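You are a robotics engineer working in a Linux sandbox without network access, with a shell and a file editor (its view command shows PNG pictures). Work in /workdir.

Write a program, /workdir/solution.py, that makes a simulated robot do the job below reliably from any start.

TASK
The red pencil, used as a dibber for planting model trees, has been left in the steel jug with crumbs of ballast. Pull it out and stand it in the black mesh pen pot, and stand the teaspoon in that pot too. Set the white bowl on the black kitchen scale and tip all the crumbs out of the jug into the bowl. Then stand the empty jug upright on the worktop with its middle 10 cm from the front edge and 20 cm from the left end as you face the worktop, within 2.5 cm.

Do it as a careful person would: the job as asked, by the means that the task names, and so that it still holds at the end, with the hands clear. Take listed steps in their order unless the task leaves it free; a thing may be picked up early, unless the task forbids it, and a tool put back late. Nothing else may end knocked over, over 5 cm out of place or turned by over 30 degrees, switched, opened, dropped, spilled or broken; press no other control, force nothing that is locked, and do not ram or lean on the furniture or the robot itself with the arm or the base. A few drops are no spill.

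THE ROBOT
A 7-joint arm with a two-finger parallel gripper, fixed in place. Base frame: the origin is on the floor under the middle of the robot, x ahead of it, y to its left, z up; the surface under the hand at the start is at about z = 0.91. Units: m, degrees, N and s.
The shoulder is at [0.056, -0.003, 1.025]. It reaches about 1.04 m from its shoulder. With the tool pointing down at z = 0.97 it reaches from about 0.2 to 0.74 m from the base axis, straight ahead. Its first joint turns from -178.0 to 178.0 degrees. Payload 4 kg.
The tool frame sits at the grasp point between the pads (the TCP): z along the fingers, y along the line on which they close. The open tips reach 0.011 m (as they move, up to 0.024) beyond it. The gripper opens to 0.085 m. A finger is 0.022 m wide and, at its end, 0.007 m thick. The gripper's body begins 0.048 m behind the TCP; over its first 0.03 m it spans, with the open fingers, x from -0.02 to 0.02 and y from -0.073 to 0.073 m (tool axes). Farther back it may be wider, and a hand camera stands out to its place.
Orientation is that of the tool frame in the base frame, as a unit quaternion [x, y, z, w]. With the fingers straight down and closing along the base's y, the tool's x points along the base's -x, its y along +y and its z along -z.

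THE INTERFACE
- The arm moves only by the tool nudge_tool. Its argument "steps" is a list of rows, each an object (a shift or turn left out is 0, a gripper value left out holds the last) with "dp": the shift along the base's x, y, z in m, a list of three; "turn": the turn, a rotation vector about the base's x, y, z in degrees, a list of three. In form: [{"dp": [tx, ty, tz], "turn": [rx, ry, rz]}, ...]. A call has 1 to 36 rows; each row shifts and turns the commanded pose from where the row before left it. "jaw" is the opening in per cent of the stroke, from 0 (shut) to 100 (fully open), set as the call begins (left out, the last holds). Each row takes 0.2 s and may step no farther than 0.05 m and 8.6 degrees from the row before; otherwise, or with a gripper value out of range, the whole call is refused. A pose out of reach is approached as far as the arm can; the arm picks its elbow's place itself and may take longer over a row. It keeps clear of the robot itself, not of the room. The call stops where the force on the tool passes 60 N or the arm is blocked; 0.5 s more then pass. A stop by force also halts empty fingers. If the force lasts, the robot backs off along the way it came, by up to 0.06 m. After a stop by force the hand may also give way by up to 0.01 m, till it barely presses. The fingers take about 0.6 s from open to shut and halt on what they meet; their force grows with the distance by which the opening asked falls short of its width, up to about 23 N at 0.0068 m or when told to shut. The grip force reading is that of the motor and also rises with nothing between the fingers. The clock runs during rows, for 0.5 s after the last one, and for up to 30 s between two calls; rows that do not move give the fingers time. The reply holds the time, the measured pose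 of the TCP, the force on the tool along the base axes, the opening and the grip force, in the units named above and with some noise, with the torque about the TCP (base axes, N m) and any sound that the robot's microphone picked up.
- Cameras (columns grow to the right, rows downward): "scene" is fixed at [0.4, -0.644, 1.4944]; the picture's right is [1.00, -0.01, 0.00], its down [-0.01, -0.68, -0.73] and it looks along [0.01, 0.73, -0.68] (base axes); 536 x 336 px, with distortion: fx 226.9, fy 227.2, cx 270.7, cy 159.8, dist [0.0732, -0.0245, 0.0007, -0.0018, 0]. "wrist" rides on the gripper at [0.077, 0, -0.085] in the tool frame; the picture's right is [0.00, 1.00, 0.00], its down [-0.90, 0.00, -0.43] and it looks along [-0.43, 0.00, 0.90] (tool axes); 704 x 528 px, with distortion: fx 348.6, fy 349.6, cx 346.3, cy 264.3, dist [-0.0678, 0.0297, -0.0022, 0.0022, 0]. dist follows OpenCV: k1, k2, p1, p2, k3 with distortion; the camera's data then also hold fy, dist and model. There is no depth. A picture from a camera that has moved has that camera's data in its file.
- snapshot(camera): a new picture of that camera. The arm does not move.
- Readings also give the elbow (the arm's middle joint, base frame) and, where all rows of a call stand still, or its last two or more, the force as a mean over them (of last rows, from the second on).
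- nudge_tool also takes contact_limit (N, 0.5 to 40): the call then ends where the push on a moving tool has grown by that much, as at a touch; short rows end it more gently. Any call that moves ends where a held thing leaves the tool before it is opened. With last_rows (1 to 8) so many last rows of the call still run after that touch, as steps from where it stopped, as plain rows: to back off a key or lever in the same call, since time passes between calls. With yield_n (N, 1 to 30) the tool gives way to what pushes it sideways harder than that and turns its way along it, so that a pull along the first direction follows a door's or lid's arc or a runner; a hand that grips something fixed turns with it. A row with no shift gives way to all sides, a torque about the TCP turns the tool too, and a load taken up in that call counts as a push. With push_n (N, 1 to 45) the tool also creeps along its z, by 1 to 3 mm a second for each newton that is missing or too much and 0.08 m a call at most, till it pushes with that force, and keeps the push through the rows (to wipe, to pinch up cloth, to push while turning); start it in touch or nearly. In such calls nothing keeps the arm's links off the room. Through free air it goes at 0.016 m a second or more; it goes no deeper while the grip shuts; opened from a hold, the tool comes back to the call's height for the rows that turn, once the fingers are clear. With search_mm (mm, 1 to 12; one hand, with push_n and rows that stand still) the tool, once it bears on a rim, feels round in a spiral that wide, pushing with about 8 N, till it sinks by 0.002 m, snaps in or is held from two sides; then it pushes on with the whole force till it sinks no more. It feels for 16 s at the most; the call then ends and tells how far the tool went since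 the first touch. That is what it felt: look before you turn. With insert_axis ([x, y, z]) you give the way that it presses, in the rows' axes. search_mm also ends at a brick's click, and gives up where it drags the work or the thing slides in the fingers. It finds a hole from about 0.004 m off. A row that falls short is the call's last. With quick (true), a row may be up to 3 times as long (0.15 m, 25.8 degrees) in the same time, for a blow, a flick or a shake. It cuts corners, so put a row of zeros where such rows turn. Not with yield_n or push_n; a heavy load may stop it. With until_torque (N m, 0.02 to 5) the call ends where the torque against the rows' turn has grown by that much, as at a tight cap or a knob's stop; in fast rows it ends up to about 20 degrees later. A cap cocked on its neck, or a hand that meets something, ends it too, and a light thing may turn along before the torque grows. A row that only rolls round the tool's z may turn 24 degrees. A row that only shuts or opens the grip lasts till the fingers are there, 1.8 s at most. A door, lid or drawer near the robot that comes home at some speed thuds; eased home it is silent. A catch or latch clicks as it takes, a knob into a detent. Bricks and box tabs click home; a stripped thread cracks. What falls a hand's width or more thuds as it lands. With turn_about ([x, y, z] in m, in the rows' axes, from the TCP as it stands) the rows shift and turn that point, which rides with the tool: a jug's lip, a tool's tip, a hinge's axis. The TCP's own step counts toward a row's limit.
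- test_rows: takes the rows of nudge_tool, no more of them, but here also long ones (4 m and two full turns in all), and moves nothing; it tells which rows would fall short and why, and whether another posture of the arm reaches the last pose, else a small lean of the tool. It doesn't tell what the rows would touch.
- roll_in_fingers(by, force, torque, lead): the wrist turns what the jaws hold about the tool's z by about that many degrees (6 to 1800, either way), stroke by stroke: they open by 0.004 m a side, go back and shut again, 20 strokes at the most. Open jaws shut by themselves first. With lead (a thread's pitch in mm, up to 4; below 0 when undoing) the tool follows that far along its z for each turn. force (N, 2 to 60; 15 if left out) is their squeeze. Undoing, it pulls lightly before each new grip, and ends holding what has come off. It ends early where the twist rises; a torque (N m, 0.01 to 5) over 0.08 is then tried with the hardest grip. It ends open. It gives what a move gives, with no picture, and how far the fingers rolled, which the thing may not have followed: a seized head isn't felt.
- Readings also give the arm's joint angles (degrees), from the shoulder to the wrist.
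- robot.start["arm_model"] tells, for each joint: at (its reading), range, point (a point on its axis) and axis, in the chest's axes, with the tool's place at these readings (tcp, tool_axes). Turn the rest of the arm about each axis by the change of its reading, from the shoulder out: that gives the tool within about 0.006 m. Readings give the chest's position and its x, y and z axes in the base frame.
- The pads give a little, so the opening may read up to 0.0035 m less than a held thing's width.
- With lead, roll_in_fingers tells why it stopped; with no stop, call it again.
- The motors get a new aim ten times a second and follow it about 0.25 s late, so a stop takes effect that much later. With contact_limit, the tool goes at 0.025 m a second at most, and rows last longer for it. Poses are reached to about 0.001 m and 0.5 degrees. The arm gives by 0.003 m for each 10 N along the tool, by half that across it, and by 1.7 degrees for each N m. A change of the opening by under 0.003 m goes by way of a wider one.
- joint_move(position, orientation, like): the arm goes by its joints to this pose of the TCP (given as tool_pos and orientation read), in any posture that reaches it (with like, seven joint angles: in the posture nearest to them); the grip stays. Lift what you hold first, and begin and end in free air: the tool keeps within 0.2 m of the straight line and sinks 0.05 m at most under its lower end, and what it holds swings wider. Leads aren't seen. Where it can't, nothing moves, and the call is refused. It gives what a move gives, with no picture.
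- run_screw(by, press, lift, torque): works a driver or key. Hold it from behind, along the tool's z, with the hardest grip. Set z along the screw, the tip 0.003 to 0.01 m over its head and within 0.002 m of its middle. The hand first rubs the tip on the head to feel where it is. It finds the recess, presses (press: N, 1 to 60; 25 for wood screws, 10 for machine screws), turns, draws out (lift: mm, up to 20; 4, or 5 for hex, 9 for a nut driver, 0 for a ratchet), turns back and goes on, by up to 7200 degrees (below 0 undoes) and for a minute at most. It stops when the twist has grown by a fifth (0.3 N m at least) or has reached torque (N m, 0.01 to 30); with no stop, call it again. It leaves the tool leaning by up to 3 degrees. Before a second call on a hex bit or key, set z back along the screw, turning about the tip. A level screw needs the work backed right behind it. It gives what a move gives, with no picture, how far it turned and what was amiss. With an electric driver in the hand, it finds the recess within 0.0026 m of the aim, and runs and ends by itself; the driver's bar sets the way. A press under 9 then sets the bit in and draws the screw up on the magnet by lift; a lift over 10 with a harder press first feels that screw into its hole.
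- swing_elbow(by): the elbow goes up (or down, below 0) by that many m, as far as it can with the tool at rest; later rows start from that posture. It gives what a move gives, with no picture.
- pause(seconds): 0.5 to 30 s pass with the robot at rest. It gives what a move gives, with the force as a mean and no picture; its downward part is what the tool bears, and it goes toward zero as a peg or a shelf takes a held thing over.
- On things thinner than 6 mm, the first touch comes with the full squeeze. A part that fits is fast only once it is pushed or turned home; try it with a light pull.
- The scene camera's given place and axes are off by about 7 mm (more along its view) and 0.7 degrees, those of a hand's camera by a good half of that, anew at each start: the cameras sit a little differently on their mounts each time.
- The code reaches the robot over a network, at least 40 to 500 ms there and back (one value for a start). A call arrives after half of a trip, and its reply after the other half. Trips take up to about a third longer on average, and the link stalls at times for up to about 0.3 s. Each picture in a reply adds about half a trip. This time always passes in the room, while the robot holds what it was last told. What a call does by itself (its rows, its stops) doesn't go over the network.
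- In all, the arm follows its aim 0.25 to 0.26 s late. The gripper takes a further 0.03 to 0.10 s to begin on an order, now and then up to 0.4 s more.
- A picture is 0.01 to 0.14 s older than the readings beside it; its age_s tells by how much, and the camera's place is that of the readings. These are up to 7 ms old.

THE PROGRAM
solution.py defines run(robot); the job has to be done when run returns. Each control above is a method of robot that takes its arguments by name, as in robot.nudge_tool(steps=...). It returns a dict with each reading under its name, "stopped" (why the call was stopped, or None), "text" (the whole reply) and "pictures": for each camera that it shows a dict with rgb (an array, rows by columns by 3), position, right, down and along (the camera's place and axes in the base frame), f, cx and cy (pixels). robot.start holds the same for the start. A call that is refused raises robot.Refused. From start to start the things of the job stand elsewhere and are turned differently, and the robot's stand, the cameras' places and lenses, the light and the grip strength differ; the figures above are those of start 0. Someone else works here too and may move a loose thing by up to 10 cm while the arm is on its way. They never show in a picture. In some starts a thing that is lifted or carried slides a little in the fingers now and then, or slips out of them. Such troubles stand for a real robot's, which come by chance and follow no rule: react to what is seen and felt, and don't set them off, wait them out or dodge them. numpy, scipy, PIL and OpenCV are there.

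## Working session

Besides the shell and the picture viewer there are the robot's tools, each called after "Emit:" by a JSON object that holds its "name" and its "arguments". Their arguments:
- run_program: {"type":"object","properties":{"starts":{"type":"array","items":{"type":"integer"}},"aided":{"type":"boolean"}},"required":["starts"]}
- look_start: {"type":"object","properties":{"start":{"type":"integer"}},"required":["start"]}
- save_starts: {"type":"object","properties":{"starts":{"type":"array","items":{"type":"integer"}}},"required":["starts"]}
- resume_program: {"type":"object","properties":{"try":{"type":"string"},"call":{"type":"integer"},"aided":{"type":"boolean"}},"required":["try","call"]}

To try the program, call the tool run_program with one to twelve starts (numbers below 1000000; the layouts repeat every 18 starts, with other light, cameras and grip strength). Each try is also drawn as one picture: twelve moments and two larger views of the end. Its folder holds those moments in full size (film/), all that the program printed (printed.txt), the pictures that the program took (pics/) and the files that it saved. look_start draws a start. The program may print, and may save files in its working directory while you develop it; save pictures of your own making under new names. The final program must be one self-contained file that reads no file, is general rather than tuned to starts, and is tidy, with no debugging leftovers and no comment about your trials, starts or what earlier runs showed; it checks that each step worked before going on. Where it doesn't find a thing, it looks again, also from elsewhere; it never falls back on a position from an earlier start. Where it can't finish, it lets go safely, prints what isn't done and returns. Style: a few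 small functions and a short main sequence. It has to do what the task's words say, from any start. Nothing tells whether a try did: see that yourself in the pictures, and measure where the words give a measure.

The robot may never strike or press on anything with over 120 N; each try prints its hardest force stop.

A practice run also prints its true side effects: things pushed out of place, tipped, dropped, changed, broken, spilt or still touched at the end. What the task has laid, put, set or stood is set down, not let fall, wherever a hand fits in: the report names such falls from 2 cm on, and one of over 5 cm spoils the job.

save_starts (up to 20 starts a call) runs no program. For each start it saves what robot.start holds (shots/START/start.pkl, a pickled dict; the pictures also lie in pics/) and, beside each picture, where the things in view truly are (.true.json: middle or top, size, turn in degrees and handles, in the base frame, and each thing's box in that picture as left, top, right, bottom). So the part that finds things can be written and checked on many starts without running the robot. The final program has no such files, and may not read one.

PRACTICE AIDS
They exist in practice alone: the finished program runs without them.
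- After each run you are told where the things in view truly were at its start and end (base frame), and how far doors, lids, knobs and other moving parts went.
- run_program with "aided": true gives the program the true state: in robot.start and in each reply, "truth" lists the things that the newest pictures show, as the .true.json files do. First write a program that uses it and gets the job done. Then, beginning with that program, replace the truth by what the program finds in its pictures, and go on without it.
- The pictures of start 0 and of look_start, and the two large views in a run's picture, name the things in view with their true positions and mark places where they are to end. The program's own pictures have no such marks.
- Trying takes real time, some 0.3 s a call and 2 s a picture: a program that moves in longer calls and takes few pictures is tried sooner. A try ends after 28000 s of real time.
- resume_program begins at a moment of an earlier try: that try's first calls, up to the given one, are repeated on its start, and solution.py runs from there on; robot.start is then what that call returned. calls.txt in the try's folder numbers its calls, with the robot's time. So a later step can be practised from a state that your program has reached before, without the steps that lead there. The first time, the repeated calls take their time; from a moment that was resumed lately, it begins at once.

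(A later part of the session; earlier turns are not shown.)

```bash
cd /workdir && cat parts/5_*.py parts/6_*.py
```

```text
# ---------------------------------------------------------------- looking

def camera_pose(picture):
    return frame(picture['position'], picture['along'], picture['down'])


class Eye:
    """Takes pictures with the hand camera and keeps the room's poses up to date."""

    def __init__(self, arm):
        self.arm, self.room, self.views = arm, arm.room, []
        picture = arm.robot.start['pictures']['wrist']
        self.mount = self.nominal = inv(arm.pose) @ camera_pose(picture)
        rgb = np.float32(picture['rgb'][::3, ::3])
        self.wood = np.median(rgb[woody(rgb) & (rgb[..., 0] > 70)], 0)
        self.first = View(picture, arm.pose, self.mount, self.wood, arm.shape)

    def snap(self, shape=None):
        self.arm.note(self.arm.robot.pause(seconds=0.5))
        picture = self.arm.robot.snapshot(camera='wrist')['pictures']['wrist']
        tool = camera_pose(picture) @ inv(self.nominal)
        tool[:3, 3] = self.arm.pose[:3, 3]
        return View(picture, tool, self.mount, self.wood, self.arm.shape if shape is None else shape)

    def look(self, point, distance, earlier=(), facing=None, across=np.eye(3)):
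        """Takes a picture of a point from above, away from the earlier views along the axes across."""
        options = []
        for toward, tilt, roll in product(bearing(point) + np.array([0, -60, 60]), (0, 15, 30, 45), range(0, 360, 45)):
            sight = slant(toward, tilt)
            camera = frame(point - distance * sight, sight, -heading(roll)) @ motion([0, 0, 0, -10, 0, 0])
            nearest = min([norm((view.camera - camera)[:3, 3] @ across) for view in earlier] + [0.12])
            askew = 0 if facing is None else abs(heading(roll) @ heading(facing + 90))
            options.append((tilt / 30 - 15 * nearest + askew, [camera @ inv(self.mount)], None))
        self.arm.start_on(self.arm.ranked(options))
        return self.snap()

    def sweep(self, across):
        """Pictures along the whole worktop, with the hand kept above whatever may stand on it."""
        self.room.poses[UNKNOWN], views = np.eye(4), []
        for y in np.linspace(0.42, -0.55, 5):
            with suppress(Setback):
                views.append(self.look(np.array([across, y, TOP]), 0.42, facing=90))
        del self.room.poses[UNKNOWN]
        return views

    def survey(self):
        """Calibrates the camera and finds all things, sweeping a second time if any is missing."""
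        self.arm.jaw(0)
        views = [self.first, *self.sweep(0.52)]
        error = mount_error(views, self.wood)
        self.mount = self.mount @ error
        for view in views:
            view.camera = view.camera @ error
        if not all([self.find(thing, views) for thing in THINGS]):
            views += self.sweep(0.62)
            for thing in THINGS:
                if not self.find(thing, views) and thing not in (TINS, BOX, GLASS):
                    raise Setback(f'the {thing.name} was not found')

    def possible(self, thing, poses):
        """Which poses are on the worktop and not taken by something else."""
        places, fine = poses[:, :3, 3], np.ones(len(poses), bool)
        for other, pose in self.room.poses.items():
            if other is CORNER and thing is not CORNER:
                fine &= (places[:, 0] > pose[0, 3]) & (places[:, 1] < pose[1, 3])
            elif thing is CORNER and other is not CORNER:
                fine &= (places[:, 0] < pose[0, 3]) & (places[:, 1] > pose[1, 3])
            elif other is not thing and thing is not PENCIL and len(other.tubes):
                fine &= (other.distance(carried(inv(pose), places)) > 0) & (apart(poses, pose) > 0.04) | (places[:, 2] > TOP + 0.01)
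        return fine

    def find(self, thing, views, *area):
        score, pose = search(thing, views, lambda poses: self.possible(thing, poses), *area)
        if score > thing.sure:
            self.room.update(thing, pose)
        return score > thing.sure

    def notice_moves(self):
        """Finds again those things that the latest views do not show where they were."""
        for thing, pose in list(self.room.poses.items()):
            if thing not in (CORNER, SCALE) and pose[2, 3] < TOP + 0.01 and visible(thing, self.views, pose) > 0.5:
                if match(thing, self.views, pose[None], 2)[0] < 0.3 * thing.sure:
                    self.find(thing, self.views, pose[:3, 3], (0.2, 0.2))

    def locate(self, thing, least=1):
        """Looks for a thing where it was last seen, from several sides if need be, and then all over the worktop."""
        for again in (False, True):
            if again or thing not in self.room.poses:
                self.find(thing, self.sweep(0.62 if again else 0.52))
            self.views = []
            while thing in self.room.poses and len(self.views) < 3:
                place, axes = self.room.poses[thing][:3, 3], self.room.poses[thing][:3, :3]
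                self.views.append(self.look(place + np.median(thing.points[:, 2]) * UP, 0.27, self.views,
                                            across=axes[:, 1] if thing is PENCIL else axes))
                if len(self.views) >= least and self.find(thing, self.views, place, (0.2, 0.2)):
                    self.notice_moves()
                    return self.room.poses[thing]
        raise Setback(f'the {thing.name} was not found')

    def would_see(self, thing, tool):
        """The part of a thing that the camera would show past the hand and its load."""
        rays = carried(inv(tool @ self.mount) @ self.room.poses[thing], thing.points)
        shape = self.arm.shape
        centres = carried(inv(self.mount), shape[:, :3])
        hidden = (norm(np.cross(unit(rays)[:, None], centres), axis=-1) < shape[:, 3]) & (centres[:, 2] > 1.2 * shape[:, 3])
        return np.mean((abs(rays[:, :2]) < [0.95, 0.72] * rays[:, 2:]).all(1) & ~hidden.any(1))

    def track(self, thing):
        """Checks from where the hand is where a thing is now, and returns how far that is from where it was."""
        views, pose = [self.snap()], self.room.poses[thing]
        part = visible(thing, views, pose)
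        if part > 0.3:
            seen = refine(thing, views + self.views * bool(slants(pose)), pose)[1]
            if match(thing, views, seen[None])[0] > (0.35 if thing is SPOON else 0.6) * thing.sure * part:
                self.room.update(thing, seen)
            elif thing is PENCIL or not self.find(thing, views, pose[:3, 3], (0.15, 0.15)):
                raise Setback(f'the {thing.name} is no longer where it was')
        return apart(self.room.poses[thing], pose)

    def check_load(self):
        """Measures how the held thing has swung between the pads, and how far the jug has slid. Returns the view."""
        thing, grip = self.arm.load
        views, pose = [self.snap(hand(self.arm.gap))], self.arm.pose @ inv(grip)
        pads = grip @ upright(0.7 * TIP * UP * (thing in (PENCIL, SPOON)), 0)
        slides = np.linspace(-0.012, 0.012, 13) if thing is JUG else [0]
        slips = np.array(list(product(slides, [0], slides, [0], range(-60, 61, 2), [0])))
        poses = pose @ pads @ motion(slips) @ inv(pads)
        scores = match(HELD_SPOON if thing is SPOON else thing, views, poses, 2.5)
        scores /= 1 + norm(slips / [0.03, 1, 0.03, 1, 90, 1], axis=1) ** 2
        if scores.max() > 1.3 * scores[len(scores) // 2] + 0.03:
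            self.arm.load = thing, inv(poses[scores.argmax()]) @ self.arm.pose
        return views[0]
# ---------------------------------------------------------------- ways to take, put and pour

def pinches(thing, pose):
    """Grips on a pencil or spoon, the camera on the side of the end that is to go down.

    A grip is the tool's pose on the thing. It comes with the gap to open to, and with the costs and poses of
    the stances from which the hand may shut, some rolled or skewed.
    """
    skewed, rolled, low = [(0, skew) for skew in (0, 8, -8, 16, -16)], [(15, 0), (-15, 0)], TOP + 0.0007 - pose[2, 3]
    if thing is SPOON:      # end, place along it, height of the fingertips, gap, cost, twists
        stations = [(1, -0.026, low, 0.022, 0, skewed), (-1, 0.006, low, 0.022, 0, skewed),
                    (-1, 0.006, low + 0.0045, 0.022, 1, rolled), (-1, 0.04, low, 0.043, 6, skewed)]
    else:
        low, twists = (-0.009, [(0, 0), *rolled, (30, 0), (-30, 0)]) if slants(pose) else (low, skewed)
        stations = [(end, -end * x, low, 0.022, 12 * abs(x - 0.055), twists)
                    for end in (1, -1) for x in (0.068, 0.055, 0.042, 0.028)]
    for (end, x, height, gap, cost, twists), tilt in product(stations, range(-5, 50, 10)):
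        grip = frame([x, 0, height], slant(90 - 90 * end, tilt), [0, -end, 0])
        grip = shifted(grip, 0.011 * abs(grip[2, 0]) * UP - TIP * grip[:3, 2])
        axis, cost = np.array([x, 0, 0.012 * (thing is SPOON)]), cost + abs(tilt - 35) / 50
        yield grip, gap, [(cost + abs(roll) / 100 + abs(skew) / 12, motion([*axis, roll, 0, skew]) @ shifted(grip, -axis))
                          for roll, skew in twists]


def rim_grips(thing, pose):
    for side, roll in product(range(0, 360, 20), (1, -1)):
        grip = frame(0.07 * heading(side) + 0.054 * UP, slant(side + 180, 22), roll * slant(side, 68))
        yield grip, 0.035, [(0, grip)]


def neck_grips(thing, pose):
    """Grips round the top of the jug that leave room for its handle and spout."""
    for toward, tilt in product((27, 36, 45, 145, 160, 180, -160, -145, -45, -36, -27), (50, 58, 66, 74)):
        if tilt < 70 or 30 < abs(toward) < 90:
            grip = frame(0.102 * UP, slant(toward, tilt), -heading(toward + 90))
            yield grip, OPEN, [(abs(tilt - 66) / 20, grip)]


def takes(pose, grip, stances, tried):
    """Paths down to a grip and up again with the thing, which is first drawn out if it slants."""
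    for (cost, stance), rise in product(stances, (0.08, 0.03)):
        tool, cost = pose @ stance, cost + sum(abs(stance - old).max() < 0.01 for old in tried)
        near = shifted(tool, 0.045 * unit(UP - tool[:3, 2]))
        drawn = shifted(tool, 0.035 * pose[2, 0] * pose[:3, 0] + (0.01 + 0.08 * abs(pose[2, 0])) * UP)
        yield cost + 8 * (0.08 - rise), [shifted(near, rise * UP), near, tool, drawn, shifted(drawn, 0.03 * UP)], grip


def leaning(thing, grip, place, toward, lean):
    """The pose of a pencil or spoon that stands on the end beside the camera and leans toward a heading."""
    end = np.sign(grip[0, 0])
    pose = frame(place, -slant(toward, 90 - lean), -end * heading(toward + 90))
    return pose @ upright(-thing.body[np.argmax(end * thing.body[:, 0]), :3], 0)


def in_pot(thing, grip, pot):
    """Poses of a thing that stands on the pot's floor and leans on its rim."""
    feet = np.vstack([ring(radius, 0.008, count)[1:] for radius, count in ((0.031, 20), (0.016, 10), (0, 1))])
    rises = [(foot, unit(rest - foot)) for foot, rest in product(feet, ring(0.034, 0.097)[1:])]
    return np.array([leaning(thing, grip, pot + foot, bearing(rise), np.degrees(np.arccos(rise[2]))) for foot, rise in rises])


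def into_pot(room, thing, grip):
    """Paths that lower a thing into the pot, leaning a little away from the hand."""
    pot, spots = room.poses[POT][:3, 3], [(0, 0, 14), (-0.015, 0, 22)]
    if thing is SPOON:
        spots += [(0.02, 0, 5), *((ahead, way * aside, lean) for way in (1, -1)
                                  for ahead, aside, lean in ((0, 0.015, 10), (-0.003, 0.02, 8), (0.012, 0.014, 5)))]
    for toward, (ahead, aside, lean), short in product(range(0, 360, 20), spots, (0, 0.006, 0.012)):
        place = pot + ahead * heading(toward) + aside * heading(toward + 90) + (0.008 + short) * UP
        tool = leaning(thing, grip, place, toward, lean) @ grip
        crowding = heading(toward) @ unit(room.poses[JUG][:3, 3] - pot)
        yield 0.4 * crowding + 20 * np.hypot(ahead, aside) + 80 * short, [shifted(tool, (0.125 - short) * UP), tool], grip


def onto(place, grip, middle=np.zeros(3)):
    """Paths that stand a thing with its middle on a place."""
    for yaw in range(0, 360, 20):
        tool = upright(place, yaw) @ upright(-middle, 0) @ grip
        yield 0, [shifted(tool, 0.04 * UP), tool], grip


def jug_place(room):
    return carried(room.poses[CORNER], [[0.1, -0.2, 0]])[0]


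def onto_jug_place(room, grip):
    return onto(jug_place(room) + 0.002 * UP, grip, JUG_MIDDLE)


def aside(room, near, grip):
    """Paths that set a thing down on a free spot of the worktop, the nearer the better."""
    taken = np.array([jug_place(room), *(pose[:3, 3] for pose in room.poses.values())])
    for place in carried(room.poses[CORNER], plane([0.27, -0.6, 0.008], (0.18, 0.5), 0.06).reshape(-1, 3)):
        cost = 4 * norm(place - near[:3, 3]) - 30 * norm(taken - place, axis=1).min(initial=0.22)
        yield from ((cost, keys, grip) for _, keys, _ in onto(place, grip))


def pours(room, grip):
    """Paths that tip the jug over its rim, which comes down toward the bowl as the jug's foot swings clear.

    They tip it sideways, because the pads bear little twist.
    """
    bowl = room.poses[BOWL][:3, 3] + 0.068 * UP
    for toward, turn, back in product(range(0, 360, 15), (60, 75, 90, -60, -75, -90), (0, 0.015)):
        side = bearing(grip[:3, 2]) + turn
        lip, keys = 0.039 * heading(side) + 0.115 * UP, []
        for tilt in (5, 45, 70, 95, 120, 140):
            rise = 0.022 + back + max(0, 0.125 * np.cos(np.radians(tilt - 8)))
            spot = bowl - 0.015 * heading(toward) - back * heading(toward - turn) + rise * UP
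            keys.append(turned(upright(spot, toward - side) @ upright(-lip, 0), heading(toward + 90), tilt, spot) @ grip)
        yield 6 * np.cos(np.radians(turn)) ** 2 + 20 * back, keys, grip
```

```bash
cd /workdir && cat parts/7_*.py; cat build.sh exp.sh dev/debug.py dev/ed.py dev/lg.sh
```

```text
# ---------------------------------------------------------------- the steps

def best_takes(arm, thing, grips, uses):
    """Ways to take a thing, ranked together with the best way for each later use."""
    pose, ways = arm.room.poses[thing], []
    firsts = [way._replace(gap=gap) for grip, gap, stances in grips(thing, pose)
              for way in arm.ranked(takes(pose, grip, stances, arm.tried), hand(gap), [thing], 1)[:1]]
    for way in sorted(firsts, key=by_cost):
        if len(ways) < 5:
            later = [arm.ranked(use(way.grip), hand(way.gap, thing, way.grip), [thing], 1, way.posture) for use in uses]
            if all(later):
                ways.append(way._replace(cost=way.cost + sum(its[0].cost for its in later)))
    return sorted(ways, key=by_cost)


def take(eye, thing, grips, *uses):
    """Finds a thing, follows it on the way down, grips it and lifts it."""
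    arm, poses, pose = eye.arm, eye.room.poses, eye.locate(thing, 1 + (thing is PENCIL))
    ways = best_takes(arm, thing, grips, uses)
    if not ways and thing is not JUG and not slants(pose) and apart(poses[JUG], pose) < 0.2:
        jug_aside(eye)
        raise Setback(f'the jug was in the way of the {thing.name}')
    way = arm.start_on(ways)
    arm.jaw(way.gap)
    for key in way.keys[:2]:
        arm.follow(poses[thing] @ inv(pose) @ key, step=0.02)
        if eye.track(thing) > 0.02:
            raise Setback(f'the {thing.name} has been moved')
    down, drawn, lifted = poses[thing] @ inv(pose) @ way.keys[2:]
    arm.tried.append(inv(pose) @ way.keys[2])
    if thing in (PENCIL, SPOON) and not slants(pose):
        short = arm.touch_down(down, 0.005)
        arm.follow(shifted(down, (short - 0.001) * UP))
    else:
        short = arm.follow(down, step=0.005, contact_limit=4) and (arm.pose - down)[2, 3]
    if short > 0.0035:
        raise Setback(f'the fingers did not get round the {thing.name}')
    arm.jaw(0)
    if thing is JUG and arm.gap < 0.07:
        arm.jaw(OPEN)
        raise Setback('the fingers did not meet the sides of the jug')
    arm.load = thing, way.grip
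    del poses[thing]
    arm.follow(drawn, lifted, step=0.01)
    eye.check_load()


def vantages(eye, ways, targets):
    """The same ways, begun a little back or aside if the targets are better seen from there."""
    for way, back, side in product(ways, (0, 0.07, 0.13), (0, -0.07, 0.07)):
        toward = bearing(way.keys[0][:3, 2])
        tool = shifted(way.keys[0], side * heading(toward + 90) - back * heading(toward))
        blind = any(eye.would_see(target, tool) < 0.5 for target in targets)
        yield way.cost + 5 * np.hypot(back, side) + 3 * blind, [tool, *way.keys], way.grip


def line_up(eye, use, *targets):
    """Goes to the start of a way to use the load, and anew if the load or a target has shifted. Returns its keys."""
    arm = eye.arm
    for _ in range(4):
        thing, grip = arm.load
        shape = hand(arm.gap + RELEASE, thing, grip)
        keys = arm.start_on(arm.ranked(vantages(eye, arm.ranked(use(grip), shape), targets), shape)).keys
        eye.check_load()
        if all([eye.track(target) < 0.004 for target in targets]) and arm.load[1] is grip:
            arm.follow(keys[1], step=0.02)
            arm.safe = keys[1]
            return keys[1:]
    raise Setback(f'the {thing.name} could not be lined up')


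def let_go(eye):
    """Opens the fingers and draws the hand back."""
    arm, (thing, grip) = eye.arm, eye.arm.load
    eye.room.poses[thing] = arm.pose @ inv(grip)
    arm.jaw(min(arm.gap + RELEASE, OPEN))
    back = shifted(arm.pose, 0.05 * unit(0.5 * UP - arm.pose[:3, 2]))
    arm.safe = shifted(back, 0.03 * UP)
    arm.follow(back, arm.safe, step=0.015)


def set_down(eye, keys, floor=TOP):
    """Lowers the load till it touches, and lets go."""
    thing = eye.arm.load[0]
    if eye.arm.touch_down(keys[-1], 0.02) > 0.015:
        raise Setback(f'something is in the way under the {thing.name}')
    let_go(eye)
    pose = eye.room.poses[thing]
    eye.room.poses[thing] = upright([*pose[:2, 3], floor], bearing(pose[:3, 0]))


def jug_aside(eye):
    use = partial(aside, eye.room, eye.room.poses[JUG])
    take(eye, JUG, neck_grips, use)
    set_down(eye, line_up(eye, use))


def stand_in_pot(eye, thing):
    arm, use = eye.arm, partial(into_pot, eye.room, thing)
    eye.locate(POT)
    take(eye, thing, pinches, use)
    keys, grip = line_up(eye, use, POT), arm.load[1]
    if arm.touch_down(keys[-1], 0, 1.5) > 0.02 or eye.track(POT) > 0.02:
        raise Setback(f'the {thing.name} did not go down into the pot')
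    let_go(eye)
    model, poses = HELD_SPOON if thing is SPOON else thing, in_pot(thing, grip, eye.locate(POT, 2)[:3, 3])
    score, eye.room.poses[thing] = refine(model, eye.views, poses[match(model, eye.views, poses, 2).argmax()])
    if score < 0.3 and (eye.find(thing, eye.views) or score < 0.1):
        raise Setback(f'the {thing.name} is not in the pot')
    eye.room.potted.append(thing)


def bowl_onto_scale(eye):
    def pan():
        return carried(eye.room.poses[SCALE], [PAN])[0]

    def use(grip):
        return onto(pan() + 0.003 * UP, grip)

    eye.locate(SCALE)
    take(eye, BOWL, rim_grips, use)
    set_down(eye, line_up(eye, use, SCALE), pan()[2])
    if norm(eye.locate(BOWL)[:3, 3] - pan()) > 0.015:
        raise Setback('the bowl is not on the middle of the scale')


def crumbs_into_bowl(eye):
    arm, pour = eye.arm, partial(pours, eye.room)
    take(eye, JUG, neck_grips, pour, partial(onto_jug_place, eye.room))
    keys = line_up(eye, pour, BOWL)
    arm.follow(*keys[1:4], step=0.02, angle=5)
    arm.follow(*keys[4:], step=0.01, angle=1.5)
    arm.note(arm.robot.pause(seconds=3))
    arm.follow(*keys[-2::-1], step=0.02, angle=5)
    if holds_crumbs(eye.check_load(), arm.pose @ inv(arm.load[1])):
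        raise Setback('crumbs are left in the jug')


def jug_onto_place(eye):
    use = partial(onto_jug_place, eye.room)
    if not eye.arm.load:
        take(eye, JUG, neck_grips, use)
    set_down(eye, line_up(eye, use))
    if norm(carried(eye.locate(JUG), [JUG_MIDDLE])[0] - jug_place(eye.room)) > 0.01:
        raise Setback('the jug is not on its place')


def recover(eye):
    """Backs off and sets down whatever the hand holds."""
    arm = eye.arm
    for _ in range(2):
        with suppress(Setback):
            if arm.safe is not None:
                arm.follow(arm.safe, step=0.015)
            if arm.load:
                set_down(eye, arm.start_on(arm.ranked(aside(eye.room, arm.pose, arm.load[1]))).keys)
            return


def attempt(eye, step):
    for _ in range(6):
        try:
            step(eye)
            return True
        except Setback as setback:
            print(f'Setback: {setback}.')
            recover(eye)
    return False


STEPS = [('find the things', Eye.survey),
         ('stand the pencil in the pen pot', partial(stand_in_pot, thing=PENCIL)),
         ('stand the teaspoon in the pen pot', partial(stand_in_pot, thing=SPOON)),
         ('set the bowl on the scale', bowl_onto_scale),
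         ('tip the crumbs into the bowl', crumbs_into_bowl),
         ('stand the jug on its place', jug_onto_place)]


def run(robot):
    eye = Eye(Arm(robot, Room(robot.start['pictures']['scene']['position'])))
    for done, (_, step) in enumerate(STEPS):
        if not attempt(eye, step):
            print('Not done:', '; '.join(name for name, _ in STEPS[done:]))
            return
    print('All done.')
#!/bin/sh
cd /workdir; cat parts/[1-7]_*.py > solution.py
[ "$1" = dev ] && cat dev/debug.py >> solution.py
python -m py_compile solution.py && wc -l solution.py
#!/bin/sh
cd /workdir; cat parts/[1-7]_*.py "$1" > solution.py; python -m py_compile solution.py


# ---- development only
import time, pickle, traceback
NAMES={'jug':'ballast jug','pen pot':'pen pot','bowl':'mixing bowl','scale':'kitchen scale','teaspoon':'teaspoon','tins':'small enamel tin','pencil':'pencil'}
class Dev: truth={}; n=0; log=[]; arm=None; shots=[]
def say(*a): Dev.log.append(' '.join(str(x) for x in a))
def fmt(v,k=1e3): return '['+' '.join(f'{x*k:.0f}' if abs(x*k)>=10 else f'{x*k:.1f}' for x in np.ravel(v))+']'
def off(thing,pose):
    t=Dev.truth.get(NAMES.get(thing.name))
    if t is None or pose is None: return ''
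    mid={'jug':[0.021,0,0.058],'pen pot':[0,0,0.049],'bowl':[0,0,0.034],'scale':[0,0,0.009],'teaspoon':[0,0,0.007],'tins':[0,0,0.108]}.get(thing.name,[0,0,0])
    e=carried(pose,[mid])[0]-t['centre']
    return f"err{fmt(e)} yaw {bearing(pose[:3,0]):.0f}/{t['yaw']:.0f} slope {np.degrees(np.arcsin(abs(pose[2,0]))):.0f} tilt {np.degrees(np.arccos(np.clip(pose[2,2],-1,1))):.0f}/{t.get('tilt')} z{t['foot_top_z']}"
class Spy:
    def __init__(s,r): s.r=r; s.start=r.start; s.Refused=r.Refused
    def __getattr__(s,name):
        def call(**k):
            try: out=getattr(s.r,name)(**k)
            except s.r.Refused as e: Dev.n+=1; say('   REFUSED',name,str(e)[:150]); raise
            Dev.n+=1
            if name=='snapshot':
                Dev.truth={t['name']:t for t in out.get('truth') or [] if not(t['name']=='small enamel tin' and t['centre'][2]<1)}; Dev.pic=out['pictures']['wrist']
            elif out['stopped'] or 'out of reach' in out['text']: say('   stop',Dev.n,name,(out['stopped'] or out['text'][:200]).replace('the force on the tool changed by as much as was asked','touch').split(';')[0],'F',fmt(out['ft_force'],1))
            return out
        return call
def wrap(owner,name,after):
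    get=(lambda:owner[name]) if isinstance(owner,dict) else (lambda:getattr(owner,name)); f=get()
    def g(*a,**k):
        t=time.time(); r=f(*a,**k); after(r,time.time()-t,*a,**k); return r
    owner.__setitem__(name,g) if isinstance(owner,dict) else setattr(owner,name,g)
tl=lambda k:f"{bearing(k[:3,2]):.0f}/{np.degrees(np.arccos(-k[2,2])):.0f}"
G=globals()
wrap(G,'search',lambda r,dt,th,v,*a:say(f' search {th.name} n{len(v)} {r[0]:.2f}',fmt(r[1][:3,3]) if r[1] is not None else '',off(th,r[1])))
wrap(G,'mount_error',lambda r,dt,*a:say('mount',fmt(r[:3,3]),fmt(Rot.from_matrix(r[:3,:3]).as_rotvec(degrees=True),1)))
wrap(Arm,'start_on',lambda r,dt,arm,ways:say(f' go #{Dev.n} t{arm.reading["t"]:.0f} n{len(ways)} c{r.cost:.1f}',fmt(arm.pose[:3,3]),tl(arm.pose),fmt(arm.joints,1)))
wrap(Arm,'touch_down',lambda r,dt,arm,*a:say(f' touch #{Dev.n} {r*1e3:.1f}',fmt(arm.reading['ft_force'],1),fmt(arm.joints,1)))
wrap(Arm,'jaw',lambda r,dt,arm,g:say(f' jaw #{Dev.n} {g} -> {arm.gap*1e3:.1f}'))
def _snap(r,dt,eye,*a):
    if eye.arm.load and not a: th,g=eye.arm.load; say(f'  held #{Dev.n} {th.name} gap {eye.arm.gap*1e3:.1f}',off(th,eye.arm.pose@inv(g)))
    Dev.view=r; Dev.shots.append(dict(n=Dev.n,pic={k:(cv2.imencode('.png',v)[1] if k=='rgb' else v) for k,v in Dev.pic.items()},tool=r.camera@inv(eye.mount),mount=eye.mount,wood=eye.wood,gap=eye.arm.gap,truth=Dev.truth,load=eye.arm.load and (eye.arm.load[0].name,eye.arm.load[1]),poses={t.name:p for t,p in eye.room.poses.items()},moment=eye.arm.reading['moment'],force=eye.arm.reading.get('mean force')))
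wrap(Eye,'snap',_snap)
wrap(Eye,'track',lambda r,dt,eye,th:say(f' track #{Dev.n} {th.name} {match(th,[Dev.view],eye.room.poses[th][None])[0]:.2f} vis {visible(th,[Dev.view],eye.room.poses[th]):.2f}',off(th,eye.room.poses[th])))
def _load(r,dt,eye):
    th,g=eye.arm.load; p=eye.arm.pose@inv(g); say(f' load #{Dev.n} {th.name} {match(th,[Dev.view],p[None])[0]:.2f} gap {eye.arm.gap*1e3:.1f} grip {fmt(g[:3,3])} {tl(g)}',off(th,p))
wrap(Eye,'check_load',_load)
wrap(G,'refine',lambda r,dt,th,v,p,*a:slants(p) and len(v)==2 and Dev.n==getattr(Dev,'potn',0) and say(f' inpot {r[0]:.2f}',off(th,r[1])))
wrap(G,'in_pot',lambda *a:setattr(Dev,'potn',Dev.n))
wrap(G,'holds_crumbs',lambda r,dt,*a:say(' crumbs',r))
_init=Setback.__init__
def _sb(self,*a): say('SETBACK',Dev.n,*a); _init(self,*a)
Setback.__init__=_sb
_run=run
def run(robot):
    t=time.time()
    try: _run(Spy(robot))
    except Setback: pass
    except Exception: print(traceback.format_exc()[-500:])
    open('log.txt','w').write('\n'.join(Dev.log)+'\n'); pickle.dump(Dev.shots,open('shots.pkl','wb'))
    print(f'calls {Dev.n} real {time.time()-t:.0f}s cpu {time.process_time():.0f}s', )
G,T,V,A,E,P,S=[f'/workdir/parts/{n}.py' for n in ('1_geometry','2_things','3_vision','4_arm','5_eye','6_plans','7_steps')]
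D='/workdir/dev/debug.py'
def sub(p,a,b):
    s=open(p).read(); assert s.count(a)==1,(p,a,s.count(a)); open(p,'w').write(s.replace(a,b))
def between(p,a,b,new):
    s=open(p).read(); i=s.index(a); j=s.index(b,i) if b else len(s); open(p,'w').write(s[:i]+new+s[j:])
#!/bin/sh
# condensed log
grep -v "^ track\|^  held\| jaw #[0-9]* 0\.0" /workdir/runs/$1/log.txt | sed -n "${2:-17},${3:-400}p" | sed 's/ slope 0 tilt 0\/0//; s/nudge_tool stopped //; s/ z\[0.91, [0-9.]*\]//' | cut -c1-150
```

```bash
cd /workdir && ./build.sh dev; cat dev/common.py dev/data.py dev/shots.py dev/plan.py dev/t_route.py dev/t_find.py; ls runs | tail -8; nproc
```

```text
1091 solution.py
from data import *
import time
for f in ('1_geometry','2_things','3_vision'): exec(open(f'/workdir/parts/{f}.py').read())
np.set_printoptions(precision=1,suppress=True,linewidth=200)
M=pickle.load(open('/workdir/dev/mounts.pkl','rb'))
def getviews(s,cal=True):
    v,T=load(sets()[s]); m0,m=M[s]
    a=np.vstack([o[0]['rgb'][::4,::4].reshape(-1,3) for o in v]).astype(float)
    wood=np.median(a[woody(a)&(a[:,0]>70)],0)
    return [View(o[0],frame(o[0]['position'],o[0]['along'],o[0]['down'])@inv(m0),m if cal else m0,wood,hand(o[2])) for o in v],T,wood
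def show(view,items=()):
    im=np.uint8(np.clip(view.rgb*[165,126,90],0,255))[...,::-1].copy(); im[view.clear<0.5]+=np.uint8([40,0,0])
    for pts in items:
        for p in view.project(pts): 
            if abs(p).max()<2000: cv2.circle(im,np.int32(p*16),16,(0,255,0),-1,cv2.LINE_AA,4)
    return im
NAMES={'jug':'ballast jug','pen pot':'pen pot','bowl':'mixing bowl','scale':'kitchen scale','teaspoon':'teaspoon','tins':'small enamel tin','pencil':'pencil'}
import pickle,glob,numpy as np,sys,re
sys.path.insert(0,'/workdir')
def sets():
    out={}
    for f in glob.glob('/workdir/runs/01[12]_start*/views.pkl'):
        out[int(re.search(r'start(\d+)',f).group(1))]=f
    return dict(sorted(out.items(),key=lambda kv:kv[0]%18))
def load(f):
    v=pickle.load(open(f,'rb')); T={}
    for o in v:
        for t in o[1]:
            if t['name']=='small enamel tin' and t['centre'][2]<1: continue
            T[t['name']]=t
    return v,T
import sys,pickle,glob
for f in ('1_geometry','2_things','3_vision'): exec(open(f'/workdir/parts/{f}.py').read())
np.set_printoptions(precision=1,suppress=True,linewidth=200)
BY={t.name:t for t in THINGS}
def shots(run):
    d=sorted(glob.glob(f'/workdir/runs/{run}*'))[0]; return {s['n']:s for s in pickle.load(open(d+'/shots.pkl','rb'))}
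def view(s,masked=True):
    pic=dict(s['pic']); pic['rgb']=cv2.imdecode(pic['rgb'],1)
    return View(pic,s['tool'],s['mount'],s['wood'],hand(s['gap'],*((BY[s['load'][0]],s['load'][1]) if s['load'] and masked else ())))
def show(v,items=(),mask=False,text=''):
    im=np.uint8(np.clip(v.rgb*[165,126,90],0,255))[...,::-1].copy()
    if mask: im[v.clear<0.5]+=np.uint8([40,0,0])
    for i,pts in enumerate(items):
        for p in v.project(pts): 
            if abs(p).max()<2000: cv2.circle(im,np.int32(p*16),20,[(0,255,0),(255,255,0),(255,0,255)][min(i,2)],-1,cv2.LINE_AA,4)
    cv2.putText(im,text,(5,22),0,0.8,(0,255,255),2); return im
def sheet(ims,cols=3,scale=0.7,out='/tmp/a.png'):
    ims=[cv2.resize(i,None,fx=scale,fy=scale,interpolation=cv2.INTER_AREA) for i in ims]
    while len(ims)%cols: ims.append(np.zeros_like(ims[0]))
    cv2.imwrite(out,np.vstack([np.hstack(ims[i:i+cols]) for i in range(0,len(ims),cols)]))
if __name__=='__main__':
    S=shots(sys.argv[1]); ims=[]
    for n in map(int,sys.argv[2:]):
        s=S[min(S,key=lambda k:abs(k-n))]; it=[np.vstack([carried(p,BY[k].points) for k,p in s['poses'].items()]+[np.zeros((1,3))])]
        if s['load']: it.append(carried(s['tool']@inv(s['load'][1]),BY[s['load'][0]].points))
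        ims.append(show(view(s),it,text=str(s['n'])))
    sheet(ims,3 if len(ims)!=4 else 2,0.7)
import sys,pickle,time; sys.path.insert(0,'/workdir')
class Eye: survey=None
for f in ('1_geometry','2_things','4_arm','6_plans','7_steps'): exec(open(f'/workdir/parts/{f}.py').read())
from data import sets,load
np.set_printoptions(precision=0,suppress=True,linewidth=200)
class Fake: pass
def world(s):
    r=Fake(); r.start=pickle.load(open(f'/workdir/shots/{s}/start.pkl','rb'))
    T=load([f for k,f in sets().items() if k%18==s][0])[1]
    room=Room(np.array([-1,0,2.])); P=room.poses
    at=lambda n:np.array([*T[n]['centre'][:2],TOP])
    sc=at('kitchen scale'); P[SCALE]=upright(sc,0); P[CORNER]=upright(sc+[-0.219,0.55,0],0); P[BOX]=upright(sc+[0.27,-0.1,0],90); P[GLASS]=upright(sc+[0.087,-0.5,0],0)
    P[TINS]=upright(sc+[0.022,0.398,0],0); P[POT]=upright(at('pen pot'),0); P[BOWL]=upright(at('mixing bowl'),0)
    P[JUG]=upright(at('ballast jug')-0.021*heading(-40),-40); P[SPOON]=upright(at('teaspoon'),T['teaspoon']['yaw'])
    t=T['pencil']; sl=np.degrees(np.arcsin((t['foot_top_z'][1]-t['foot_top_z'][0]-0.006)/0.172)); P[PENCIL]=upright(t['centre'],t['yaw'])@motion([0,0,0,0,sl*(sl>3),0])@motion([0.005,0,0,0,0,0])
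    arm=Arm(r,room); arm.reading=dict(arm.reading,**{'joint angles':[0,15,0,80,0,70,0]})
    return arm,room
def best_take(arm,thing,grips,gap,later,n=8):
    ws=best_takes(arm,thing,grips,[l[0] for l in later])
    if not ws: return 0,None
    w=ws[0]; nxt=[arm.ranked(l[0](w.grip),hand(w.gap,thing,w.grip),[thing],1,w.posture) for l in later]
    return len(ws),(w.cost,w,[x[0] for x in nxt],[len(x) for x in nxt])
def desc(arm,thing,gap,res):
    n,b=res
    if b is None: return f'{thing.name[:3]} n{n} NONE'
    c,w,nx,cnt=b; g=w[2]; path=through(w[1]); sh=hand(gap); fr=arm.room.clearance(carried(path,sh[:,:3]),sh[:,3],[thing]).min()
    tl=lambda k:f"{bearing(k[:3,2]):.0f}/{np.degrees(np.arccos(-k[2,2])):.0f}"
    ex=lambda x:(f" turn{(bearing((inv(x.keys[0]@inv(g))[:3,:3]@-UP))-bearing(g[:3,2])+180)%360-180:.0f}" if len(x.keys)>2 else '')
    return f"{thing.name[:3]} n{n} c{w[0]:.1f} f{fr*1e3:.0f} x{carried(g,[TIP*UP])[0,0]*1e3:.0f} g{tl(g)} t{tl(w[1][1])} r{(w[1][0]-w[1][1])[2,3]*100:.0f} > "+' '.join(f"n{k} c{x[0]:.1f} {tl(x[1][-1])}{ex(x)}" for x,k in zip(nx,cnt))
def one(s):
    arm,room=world(s); P=room.poses; o=[]; t=time.time()
    for th in (PENCIL,SPOON):
        res=best_take(arm,th,pinches,0.022,[(lambda g:into_pot(room,th,g),0.022,[])],4); o.append(desc(arm,th,0.022,res))
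        if not res[1]:
            near=P[JUG]; r=best_take(arm,JUG,neck_grips,0.085,[(lambda g:aside(room,near,g),0.085,[])],4); g=r[1][1].grip; del P[JUG]
            w=arm.ranked(aside(room,near,g),hand(0.085,JUG,g))[0]; P[JUG]=w.keys[-1]@inv(g); P[JUG][2,3]=TOP
            res=best_take(arm,th,pinches,0.022,[(lambda g:into_pot(room,th,g),0.022,[])],4); o[-1]=f'ASIDE {desc(arm,JUG,0.085,r)} {P[JUG][:2,3]*1e3} '+desc(arm,th,0.022,res)
        if res[1]:
            w=res[1][2][0]; tw=bearing(w.keys[-1][:3,2]); P[th]=leaning(th,w.grip,P[POT][:3,3]-0.03*heading(tw)+0.008*UP,tw,34)
        else: del P[th]
    pan=carried(P[SCALE],[PAN])[0]
    res=best_take(arm,BOWL,rim_grips,0.035,[(lambda g:onto(pan+0.003*UP,g),0.035,[SCALE])],3); o.append(desc(arm,BOWL,0.035,res)); P[BOWL]=upright(pan,0)
    goal=carried(P[CORNER],[[0.1,-0.2,0.002]])[0]
    res=best_take(arm,JUG,neck_grips,0.085,[(lambda g:pours(room,g),0.094,[]),(lambda g:onto(goal,g,np.array([0.01,0,0])),0.085,[])],4); o.append(desc(arm,JUG,0.085,res))
    return f'{s:2d} '+' | '.join(o[:2])+'\n     '+o[3]+(' BOWL NONE' if 'NONE' in o[2] else '')+f'  {time.time()-t:.0f}s'
if __name__=='__main__':
    from multiprocessing import Pool
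    with Pool(2) as p: print('\n'.join(p.map(one,[int(a) for a in sys.argv[1:]] or range(18))))
from plan import *
import re,glob
# for each loaded jug move in the logs: largest tilt along the planned route
for run in ('032_start8','032_start3','032_start15','026_start12','025_start10','024_start6'):
    S={s['n']:s for s in pickle.load(open(f'/workdir/runs/{run}/shots.pkl','rb'))}; BY={t.name:t for t in THINGS}
    arm,room=world(int(run.split('start')[1])); last=None
    for l in open(f'/workdir/runs/{run}/log.txt'):
        m=re.match(r' go #(\d+) .*\] \S+ \[(.*)\]',l)
        if not m: continue
        n=int(m[1]); q=np.array(m[2].split(),float); s=S[max([k for k in S if k<n] or [min(S)])]
        if s['load'] and s['load'][0] in ('jug',) and last is not None and S[min([k for k in S if k>n] or [max(S)])]['load']:
            room.poses={BY[k]:p for k,p in s['poses'].items()}; arm.load=BY[s['load'][0]],s['load'][1]
            c=[j[0] for j in arm.inverse(s['tool'][None])]; q0=min(c,key=lambda j:abs(j-last).sum()); arm.reading=dict(arm.reading,**{'joint angles':q0,'finger_gap':0.078})
            st=np.vstack([q0,arm.route(q)]); path=np.vstack([np.linspace(a,b,12) for a,b in zip(st,st[1:])]); held=arm.forward(path)[1]@inv(arm.load[1])
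            print(run,n,q0,q,'legs',len(st)-1,'tilt',round(np.degrees(np.arccos(held[:,2,2].min()))),'zmax',round((held[:,2,3].max()-TOP)*1e3))
        last=q
from common import *
from multiprocessing import Pool
cv2.setNumThreads(1)
things=[globals()[n] for n in sys.argv[1:]]
def one(s):
    views,T=getviews(s); o=f'{s:2d}'
    for th in things:
        t=time.time(); r=search(th,views[:6]); sc,P=r[0]; tp=true_pose(th,T)
        other=[a for a,Q in r if np.linalg.norm((Q-P)[:2,3])>0.02]
        e=np.r_[(P[:2,3]-tp[:2])*1e3,(bearing(P[:3,0])-tp[2]+180)%360-180] if tp else np.r_[P[:2,3]*1e3,0]
        o+=f' | {th.name[:4]} {sc:.2f}/{max(other+[0]):.2f} {e[0]:+5.1f} {e[1]:+5.1f}'+(f' {e[2]:+3.0f}' if len(th.yaws)>1 else '')
    return o+f' {time.time()-t:.1f}s'
with Pool(2) as p: print('\n'.join(p.map(one,list(sets()))))
031_start3
032_start15
032_start2
032_start3
032_start8
033_start8
034_start0
034_start15
2
```

```bash
cd /workdir && dev/lg.sh 032_start3 | head -120
```

```text
 search pencil n6 0.53 [613 346 914] err[-3.7 -3.1 0.0] yaw 49/-131 slope 0 tilt 0/112 z[0.909, 0.919]
 go #27 t81 n8 c-1.4 [349 167 1166] 45/16 [23 -8.3 -1.3 94 -5.8 79 21]
 search pen pot n1 0.35 [383 200 910] err[-0.2 -0.0 0.0] yaw 0/-93
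 go #31 t87 n9 c-1.2 [580 312 1072] 44/16 [28 30 -0.8 63 -3.9 71 17]
 go #35 t96 n6 c-0.3 [515 351 1047] -4/37 [53 23 -0.9 90 40 53 -22]
 search pencil n2 0.19 [614 346 914] err[-3.1 -3.2 0.0] yaw -130/-131 slope 0 tilt 0/112 z[0.909, 0.919]
 go #39 t106 n5 c3.0 [583 310 1060] 49/25 [24 25 -1.6 77 -11 56 28]
   stop 48 in row 10: touch F [0.3 0.3 0.8]
 touch #48 0.3 [0.3 0.3 0.8] [23 33 -4.1 88 -13 37 32]
 jaw #50 0 -> 6.8
 load #53 pencil 0.09 gap 6.8 grip [38 -0.0 22] 180/25 err[-2.6 -1.0 -0.1] yaw -130/-131 slope 0 tilt 0/94 z[0.948, 0.957]
 go #56 t134 n99 c3.0 [394 138 1165] 100/51 [-14 12 0.9 93 -46 100 -63]
 load #58 pencil 0.15 gap 6.8 grip [38 -0.0 22] 180/25 err[0.5 0.0 2.2] yaw 100/96 slope 76 tilt 76/90 z[1.036, 1.205]
   stop 63 in row 5: touch F [-0.4 -0.1 0.2]
 touch #63 2.5 [-0.4 -0.1 0.2] [-7.2 16 -3.2 111 -50 76 -53]
 go #69 t158 n8 c-1.4 [336 202 1166] -0/16 [41 -4.8 -4.6 91 11 82 -46]
 go #73 t164 n13 c-0.4 [273 239 1126] -19/44 [84 1.4 -4.1 106 42 88 -89]
 search pen pot n2 0.32 [383 200 910] err[-0.5 0.1 0.0] yaw 0/-93
 inpot 0.73 err[-0.4 0.6 2.3] yaw 83/83 slope 54 tilt 54/80 z[0.913, 1.059]
 go #77 t172 n12 c-1.5 [336 200 1166] -1/16 [49 -5.1 2.5 92 12 83 -47]
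 search pen pot n1 0.31 [382 199 910] err[-1.4 -0.8 0.0] yaw 0/-93
 go #81 t180 n9 c-1.4 [484 -449 1078] -45/16 [-47 31 0.2 61 -0.7 72 2.4]
 search teaspoon n1 0.34 [520 -481 910] err[0.7 0.5 0.0] yaw -155/-156
 go #85 t195 n5 c5.2 [484 -498 1056] 25/45 [-70 49 -2.4 45 -43 89 96]
   stop 94 in row 9: touch F [-0.7 -0.3 1.5]
 touch #94 0.1 [-0.7 -0.3 1.5] [-69 54 -2.2 58 -45 75 107]
 jaw #96 0 -> 6.1
 load #99 teaspoon 0.08 gap 6.1 grip [22 -0.0 25] 180/45 err[1.3 0.6 -0.4] yaw -155/-156 slope 0 tilt 0/1 z[0.948, 0.964]
 go #103 t224 n95 c6.7 [386 198 1133] -20/40 [41 -0.1 -21 104 41 74 87]
 load #105 teaspoon 0.06 gap 6.1 grip [22 -0.0 25] 180/45 err[0.1 0.4 -1.6] yaw -23/-24 slope 85 tilt 85/84 z[1.04, 1.181]
 touch #110 0.1 [0.1 0.7 -0.2] [42 7.5 -22 119 51 61 67]
 go #116 t245 n9 c-1.5 [353 165 1166] 46/16 [21 -8.0 -2.4 94 -6.4 79 22]
 go #120 t253 n13 c-0.4 [346 212 1167] -18/15 [35 0.6 -13 86 14 88 86]
 search pen pot n2 0.27 [382 199 910] err[-1.1 -1.1 0.0] yaw 0/-93
 inpot 0.30 err[-16 -6.0 1.6] yaw 101/-37 slope 57 tilt 57/56 z[0.911, 1.037]
 go #124 t260 n6 c-1.5 [516 -33 1085] 45/16 [-12 13 2.1 86 -15 72 62]
 search scale n1 0.35 [549 0.3 910] err[0.8 0.3 0.0] yaw -0/-90
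 go #128 t268 n8 c-1.3 [582 -258 1136] 0/16 [-30 28 1.4 56 -8.9 83 31]
 search bowl n1 0.55 [629 -258 910] err[-0.6 0.3 0.0] yaw 0/108
 go #132 t276 n5 c3.0 [556 -284 1088] 19/22 [-40 27 0.2 68 -20 75 -27]
 jaw #141 0 -> 11.2
 load #144 bowl 0.04 gap 11.2 grip [-66 -24 54] 20/22 err[-1.3 -2.0 -1.1] yaw -0/109 slope 0 tilt 0/2 z[0.95, 1.023]
 go #146 t297 n86 c5.2 [497 1.3 1025] 0/22 [-3.0 4.9 -3.2 110 0.4 43 -90]
 load #148 bowl 0.03 gap 11.2 grip [-66 -24 54] 20/22 err[-2.0 -1.5 -1.4] yaw -20/90 slope 0 tilt 0/1 z[0.97, 1.042]
   stop 153 in row 12: touch F [0.6 -0.3 -3.2]
 touch #153 -4.0 [0.6 -0.3 -3.2] [-3.3 8.2 -3.0 115 -0.2 35 -89]
 go #157 t315 n9 c-1.4 [534 33 1154] -46/16 [12 16 -0.4 71 13 86 -58]
 search bowl n1 0.56 [571 2.2 928] err[0.7 0.2 0.0] yaw 0/90 z[0.928, 0.996]
 go #161 t323 n9 c-1.3 [548 193 1184] -0/16 [24 19 -2.5 60 7.8 86 -26]
 search jug n1 0.51 [594 193 910] err[0.2 -0.1 0.0] yaw -39/-40
 go #165 t337 n5 c5.0 [570 194 1130] -3/66 [39 7.9 -3.8 118 94 42 -118]
 jaw #174 0 -> 77.6
 load #177 jug 0.13 gap 77.6 grip [0.0 0.0 102] 36/66 err[0.2 -1.2 -1.1] yaw -41/-40 z[0.95, 1.067]
   REFUSED joint_move it found no way there; nothing moved
   REFUSED joint_move it found no way there; nothing moved
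 go #185 t377 n30 c8.8 [512 19 1148] 47/65 [-95 26 -81 112 -50 45 95]
 load #187 jug 0.16 gap 77.6 grip [3.3 2.4 104] 36/50 err[1.6 0.8 -0.6] yaw 7/9 slope 9 tilt 15/14 z[1.031, 1.182]
SETBACK 189 the arm finds no way there
 go #191 t389 n74 c-4.6 [420 -187 1062] 56/50 [-60 24 -0.3 95 -44 89 127]
   stop 193 in row 17: touch F [0.2 0.0 -3.1]
 touch #193 -7.6 [0.2 0.0 -3.1] [-60 27 -0.6 99 -44 83 133]
 go #197 t403 n10 c-1.4 [386 -224 1184] 45/16 [-47 11 1.0 72 -17 98 90]
 search jug n1 0.41 [419 -192 910] err[2.6 -3.6 0.0] yaw 11/21
 go #201 t416 n5 c4.2 [399 -207 1129] 38/66 [-72 18 1.5 104 -59 93 128]
 jaw #210 0 -> 78.5
 load #213 jug 0.13 gap 78.5 grip [0.0 0.0 102] 27/66 err[1.2 -0.4 0.6] yaw 18/22 slope 0 tilt 0/1 z[0.949, 1.066]
 go #215 t440 n20 c4.9 [461 67 1148] 47/65 [59 -24 72 125 -55 42 96]
 load #217 jug 0.12 gap 78.5 grip [0.0 0.0 102] 27/66 err[2.0 -0.1 0.4] yaw 18/21 slope 3 tilt 5/5 z[1.039, 1.168]
 load #226 jug 0.14 gap 78.5 grip [0.0 0.0 102] 27/66 err[1.4 -1.0 -0.4] yaw 18/22 slope 4 tilt 5/6 z[1.038, 1.169]
 crumbs False
 go #230 t485 n18 c2.3 [423 358 1054] -33/66 [76 39 0.6 84 60 91 -127]
 load #232 jug 0.14 gap 78.5 grip [0.0 0.0 102] 27/66 err[-0.0 -1.2 0.0] yaw -60/-57 z[0.952, 1.068]
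   stop 235 in row 10: touch F [-0.6 0.1 -1.3]
 touch #235 -1.6 [-0.6 0.1 -1.3] [76 42 0.8 87 59 88 -132]
 go #239 t502 n12 c-1.4 [376 358 1184] -0/16 [57 16 0.5 64 13 91 -56]
 search jug n1 0.44 [422 360 910] err[-0.4 0.1 0.0] yaw -57/-57
```

```bash
cd /workdir && ls runs/033_start8 runs/034_start0 runs/034_start15; head -c 600 runs/034_start0/printed.txt; cat dev/e9.py | head -40; tail -5 runs/034_start0/calls.txt
```

```text
runs/033_start8:
calls.txt
film
film.png
pics
printed.txt
solution.py

runs/034_start0:
calls.txt
film
film.png
pics
printed.txt
solution.py

runs/034_start15:
calls.txt
film
film.png
pics
printed.txt
solution.py
toward 27 z 102 hit False gap 78.2 gf 23: 20:20 45:40 later 40 gap 77.6 back 1 slid 4
toward 27 z 98 hit False gap 79.2 gf 22: 20:20 45:31 later 31 gap 78.8 back 1 slid 1
stopped in row 2: the held thing left the tool; the commanded pose is now the measured one


def run(robot):
    eye=Eye(Arm(robot,Room(robot.start['pictures']['scene']['position']))); arm=eye.arm; room=eye.room; JUG.sure=0.2; eye.survey(); arm.jaw(OPEN)
    def truth(): return [a for a in robot.snapshot(camera='wrist')['truth'] if a['name']=='ballast jug'][0]
    for toward in (27,145):
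        first=True
        for z in (0.102,0.098,0.094,0.090,0.106):
            pose=room.poses[JUG]; grip=frame(z*UP,slant(toward,66),-heading(toward+90)); tool=pose@grip; near=shifted(tool,0.045*unit(UP-tool[:3,2]))
            try:
                if first: arm.start_on(arm.ranked([(0,[shifted(near,0.06*UP),near,tool],None)],None,[JUG])); first=False
                arm.follow(near); t=truth(); pose=room.poses[JUG]=upright(np.array([*t['centre'][:2],TOP])-0.021*heading(t['yaw']),t['yaw']); tool=pose@grip
                hit=arm.follow(shifted(tool,0.004*UP),tool,step=0.005,contact_limit=4); arm.jaw(0); o=f'toward {toward} z {z*1e3:.0f} hit {hit} gap {arm.gap*1e3:.1f} gf {arm.reading["gripper_force"]:.0f}:'
                hi=shifted(tool,0.05*UP); arm.follow(hi,step=0.01)
                for a in (20,45):
                    p=turned(hi,hi[:3,1],-a,hi[:3,3]); arm.follow(p,angle=4); arm.note(robot.pause(seconds=2)); t=truth(); o+=f" {a}:{t['tilt']}"
                arm.note(robot.pause(seconds=5)); t=truth(); o+=f" later {t['tilt']} gap {arm.gap*1e3:.1f}"
                p=turned(p,p[:3,1],t['tilt'],p[:3,3]); arm.follow(p,angle=4); t=truth(); print(o,'back',t['tilt'],f"slid {(1.018-t['centre'][2]+z*0-0.0)*1e3:.0f}")
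                arm.follow(shifted(p,-0.07*UP),step=0.005,contact_limit=4); arm.jaw(OPEN); arm.follow(shifted(arm.pose,0.05*unit(UP-arm.pose[:3,2])))
            except Setback as e: print(e); return
        arm.follow(shifted(arm.pose,0.08*UP))
63 143.0 s snapshot
64 145.6 s nudge_tool
65 147.4 s nudge_tool
66 149.3 s nudge_tool
67 150.3 s nudge_tool
```

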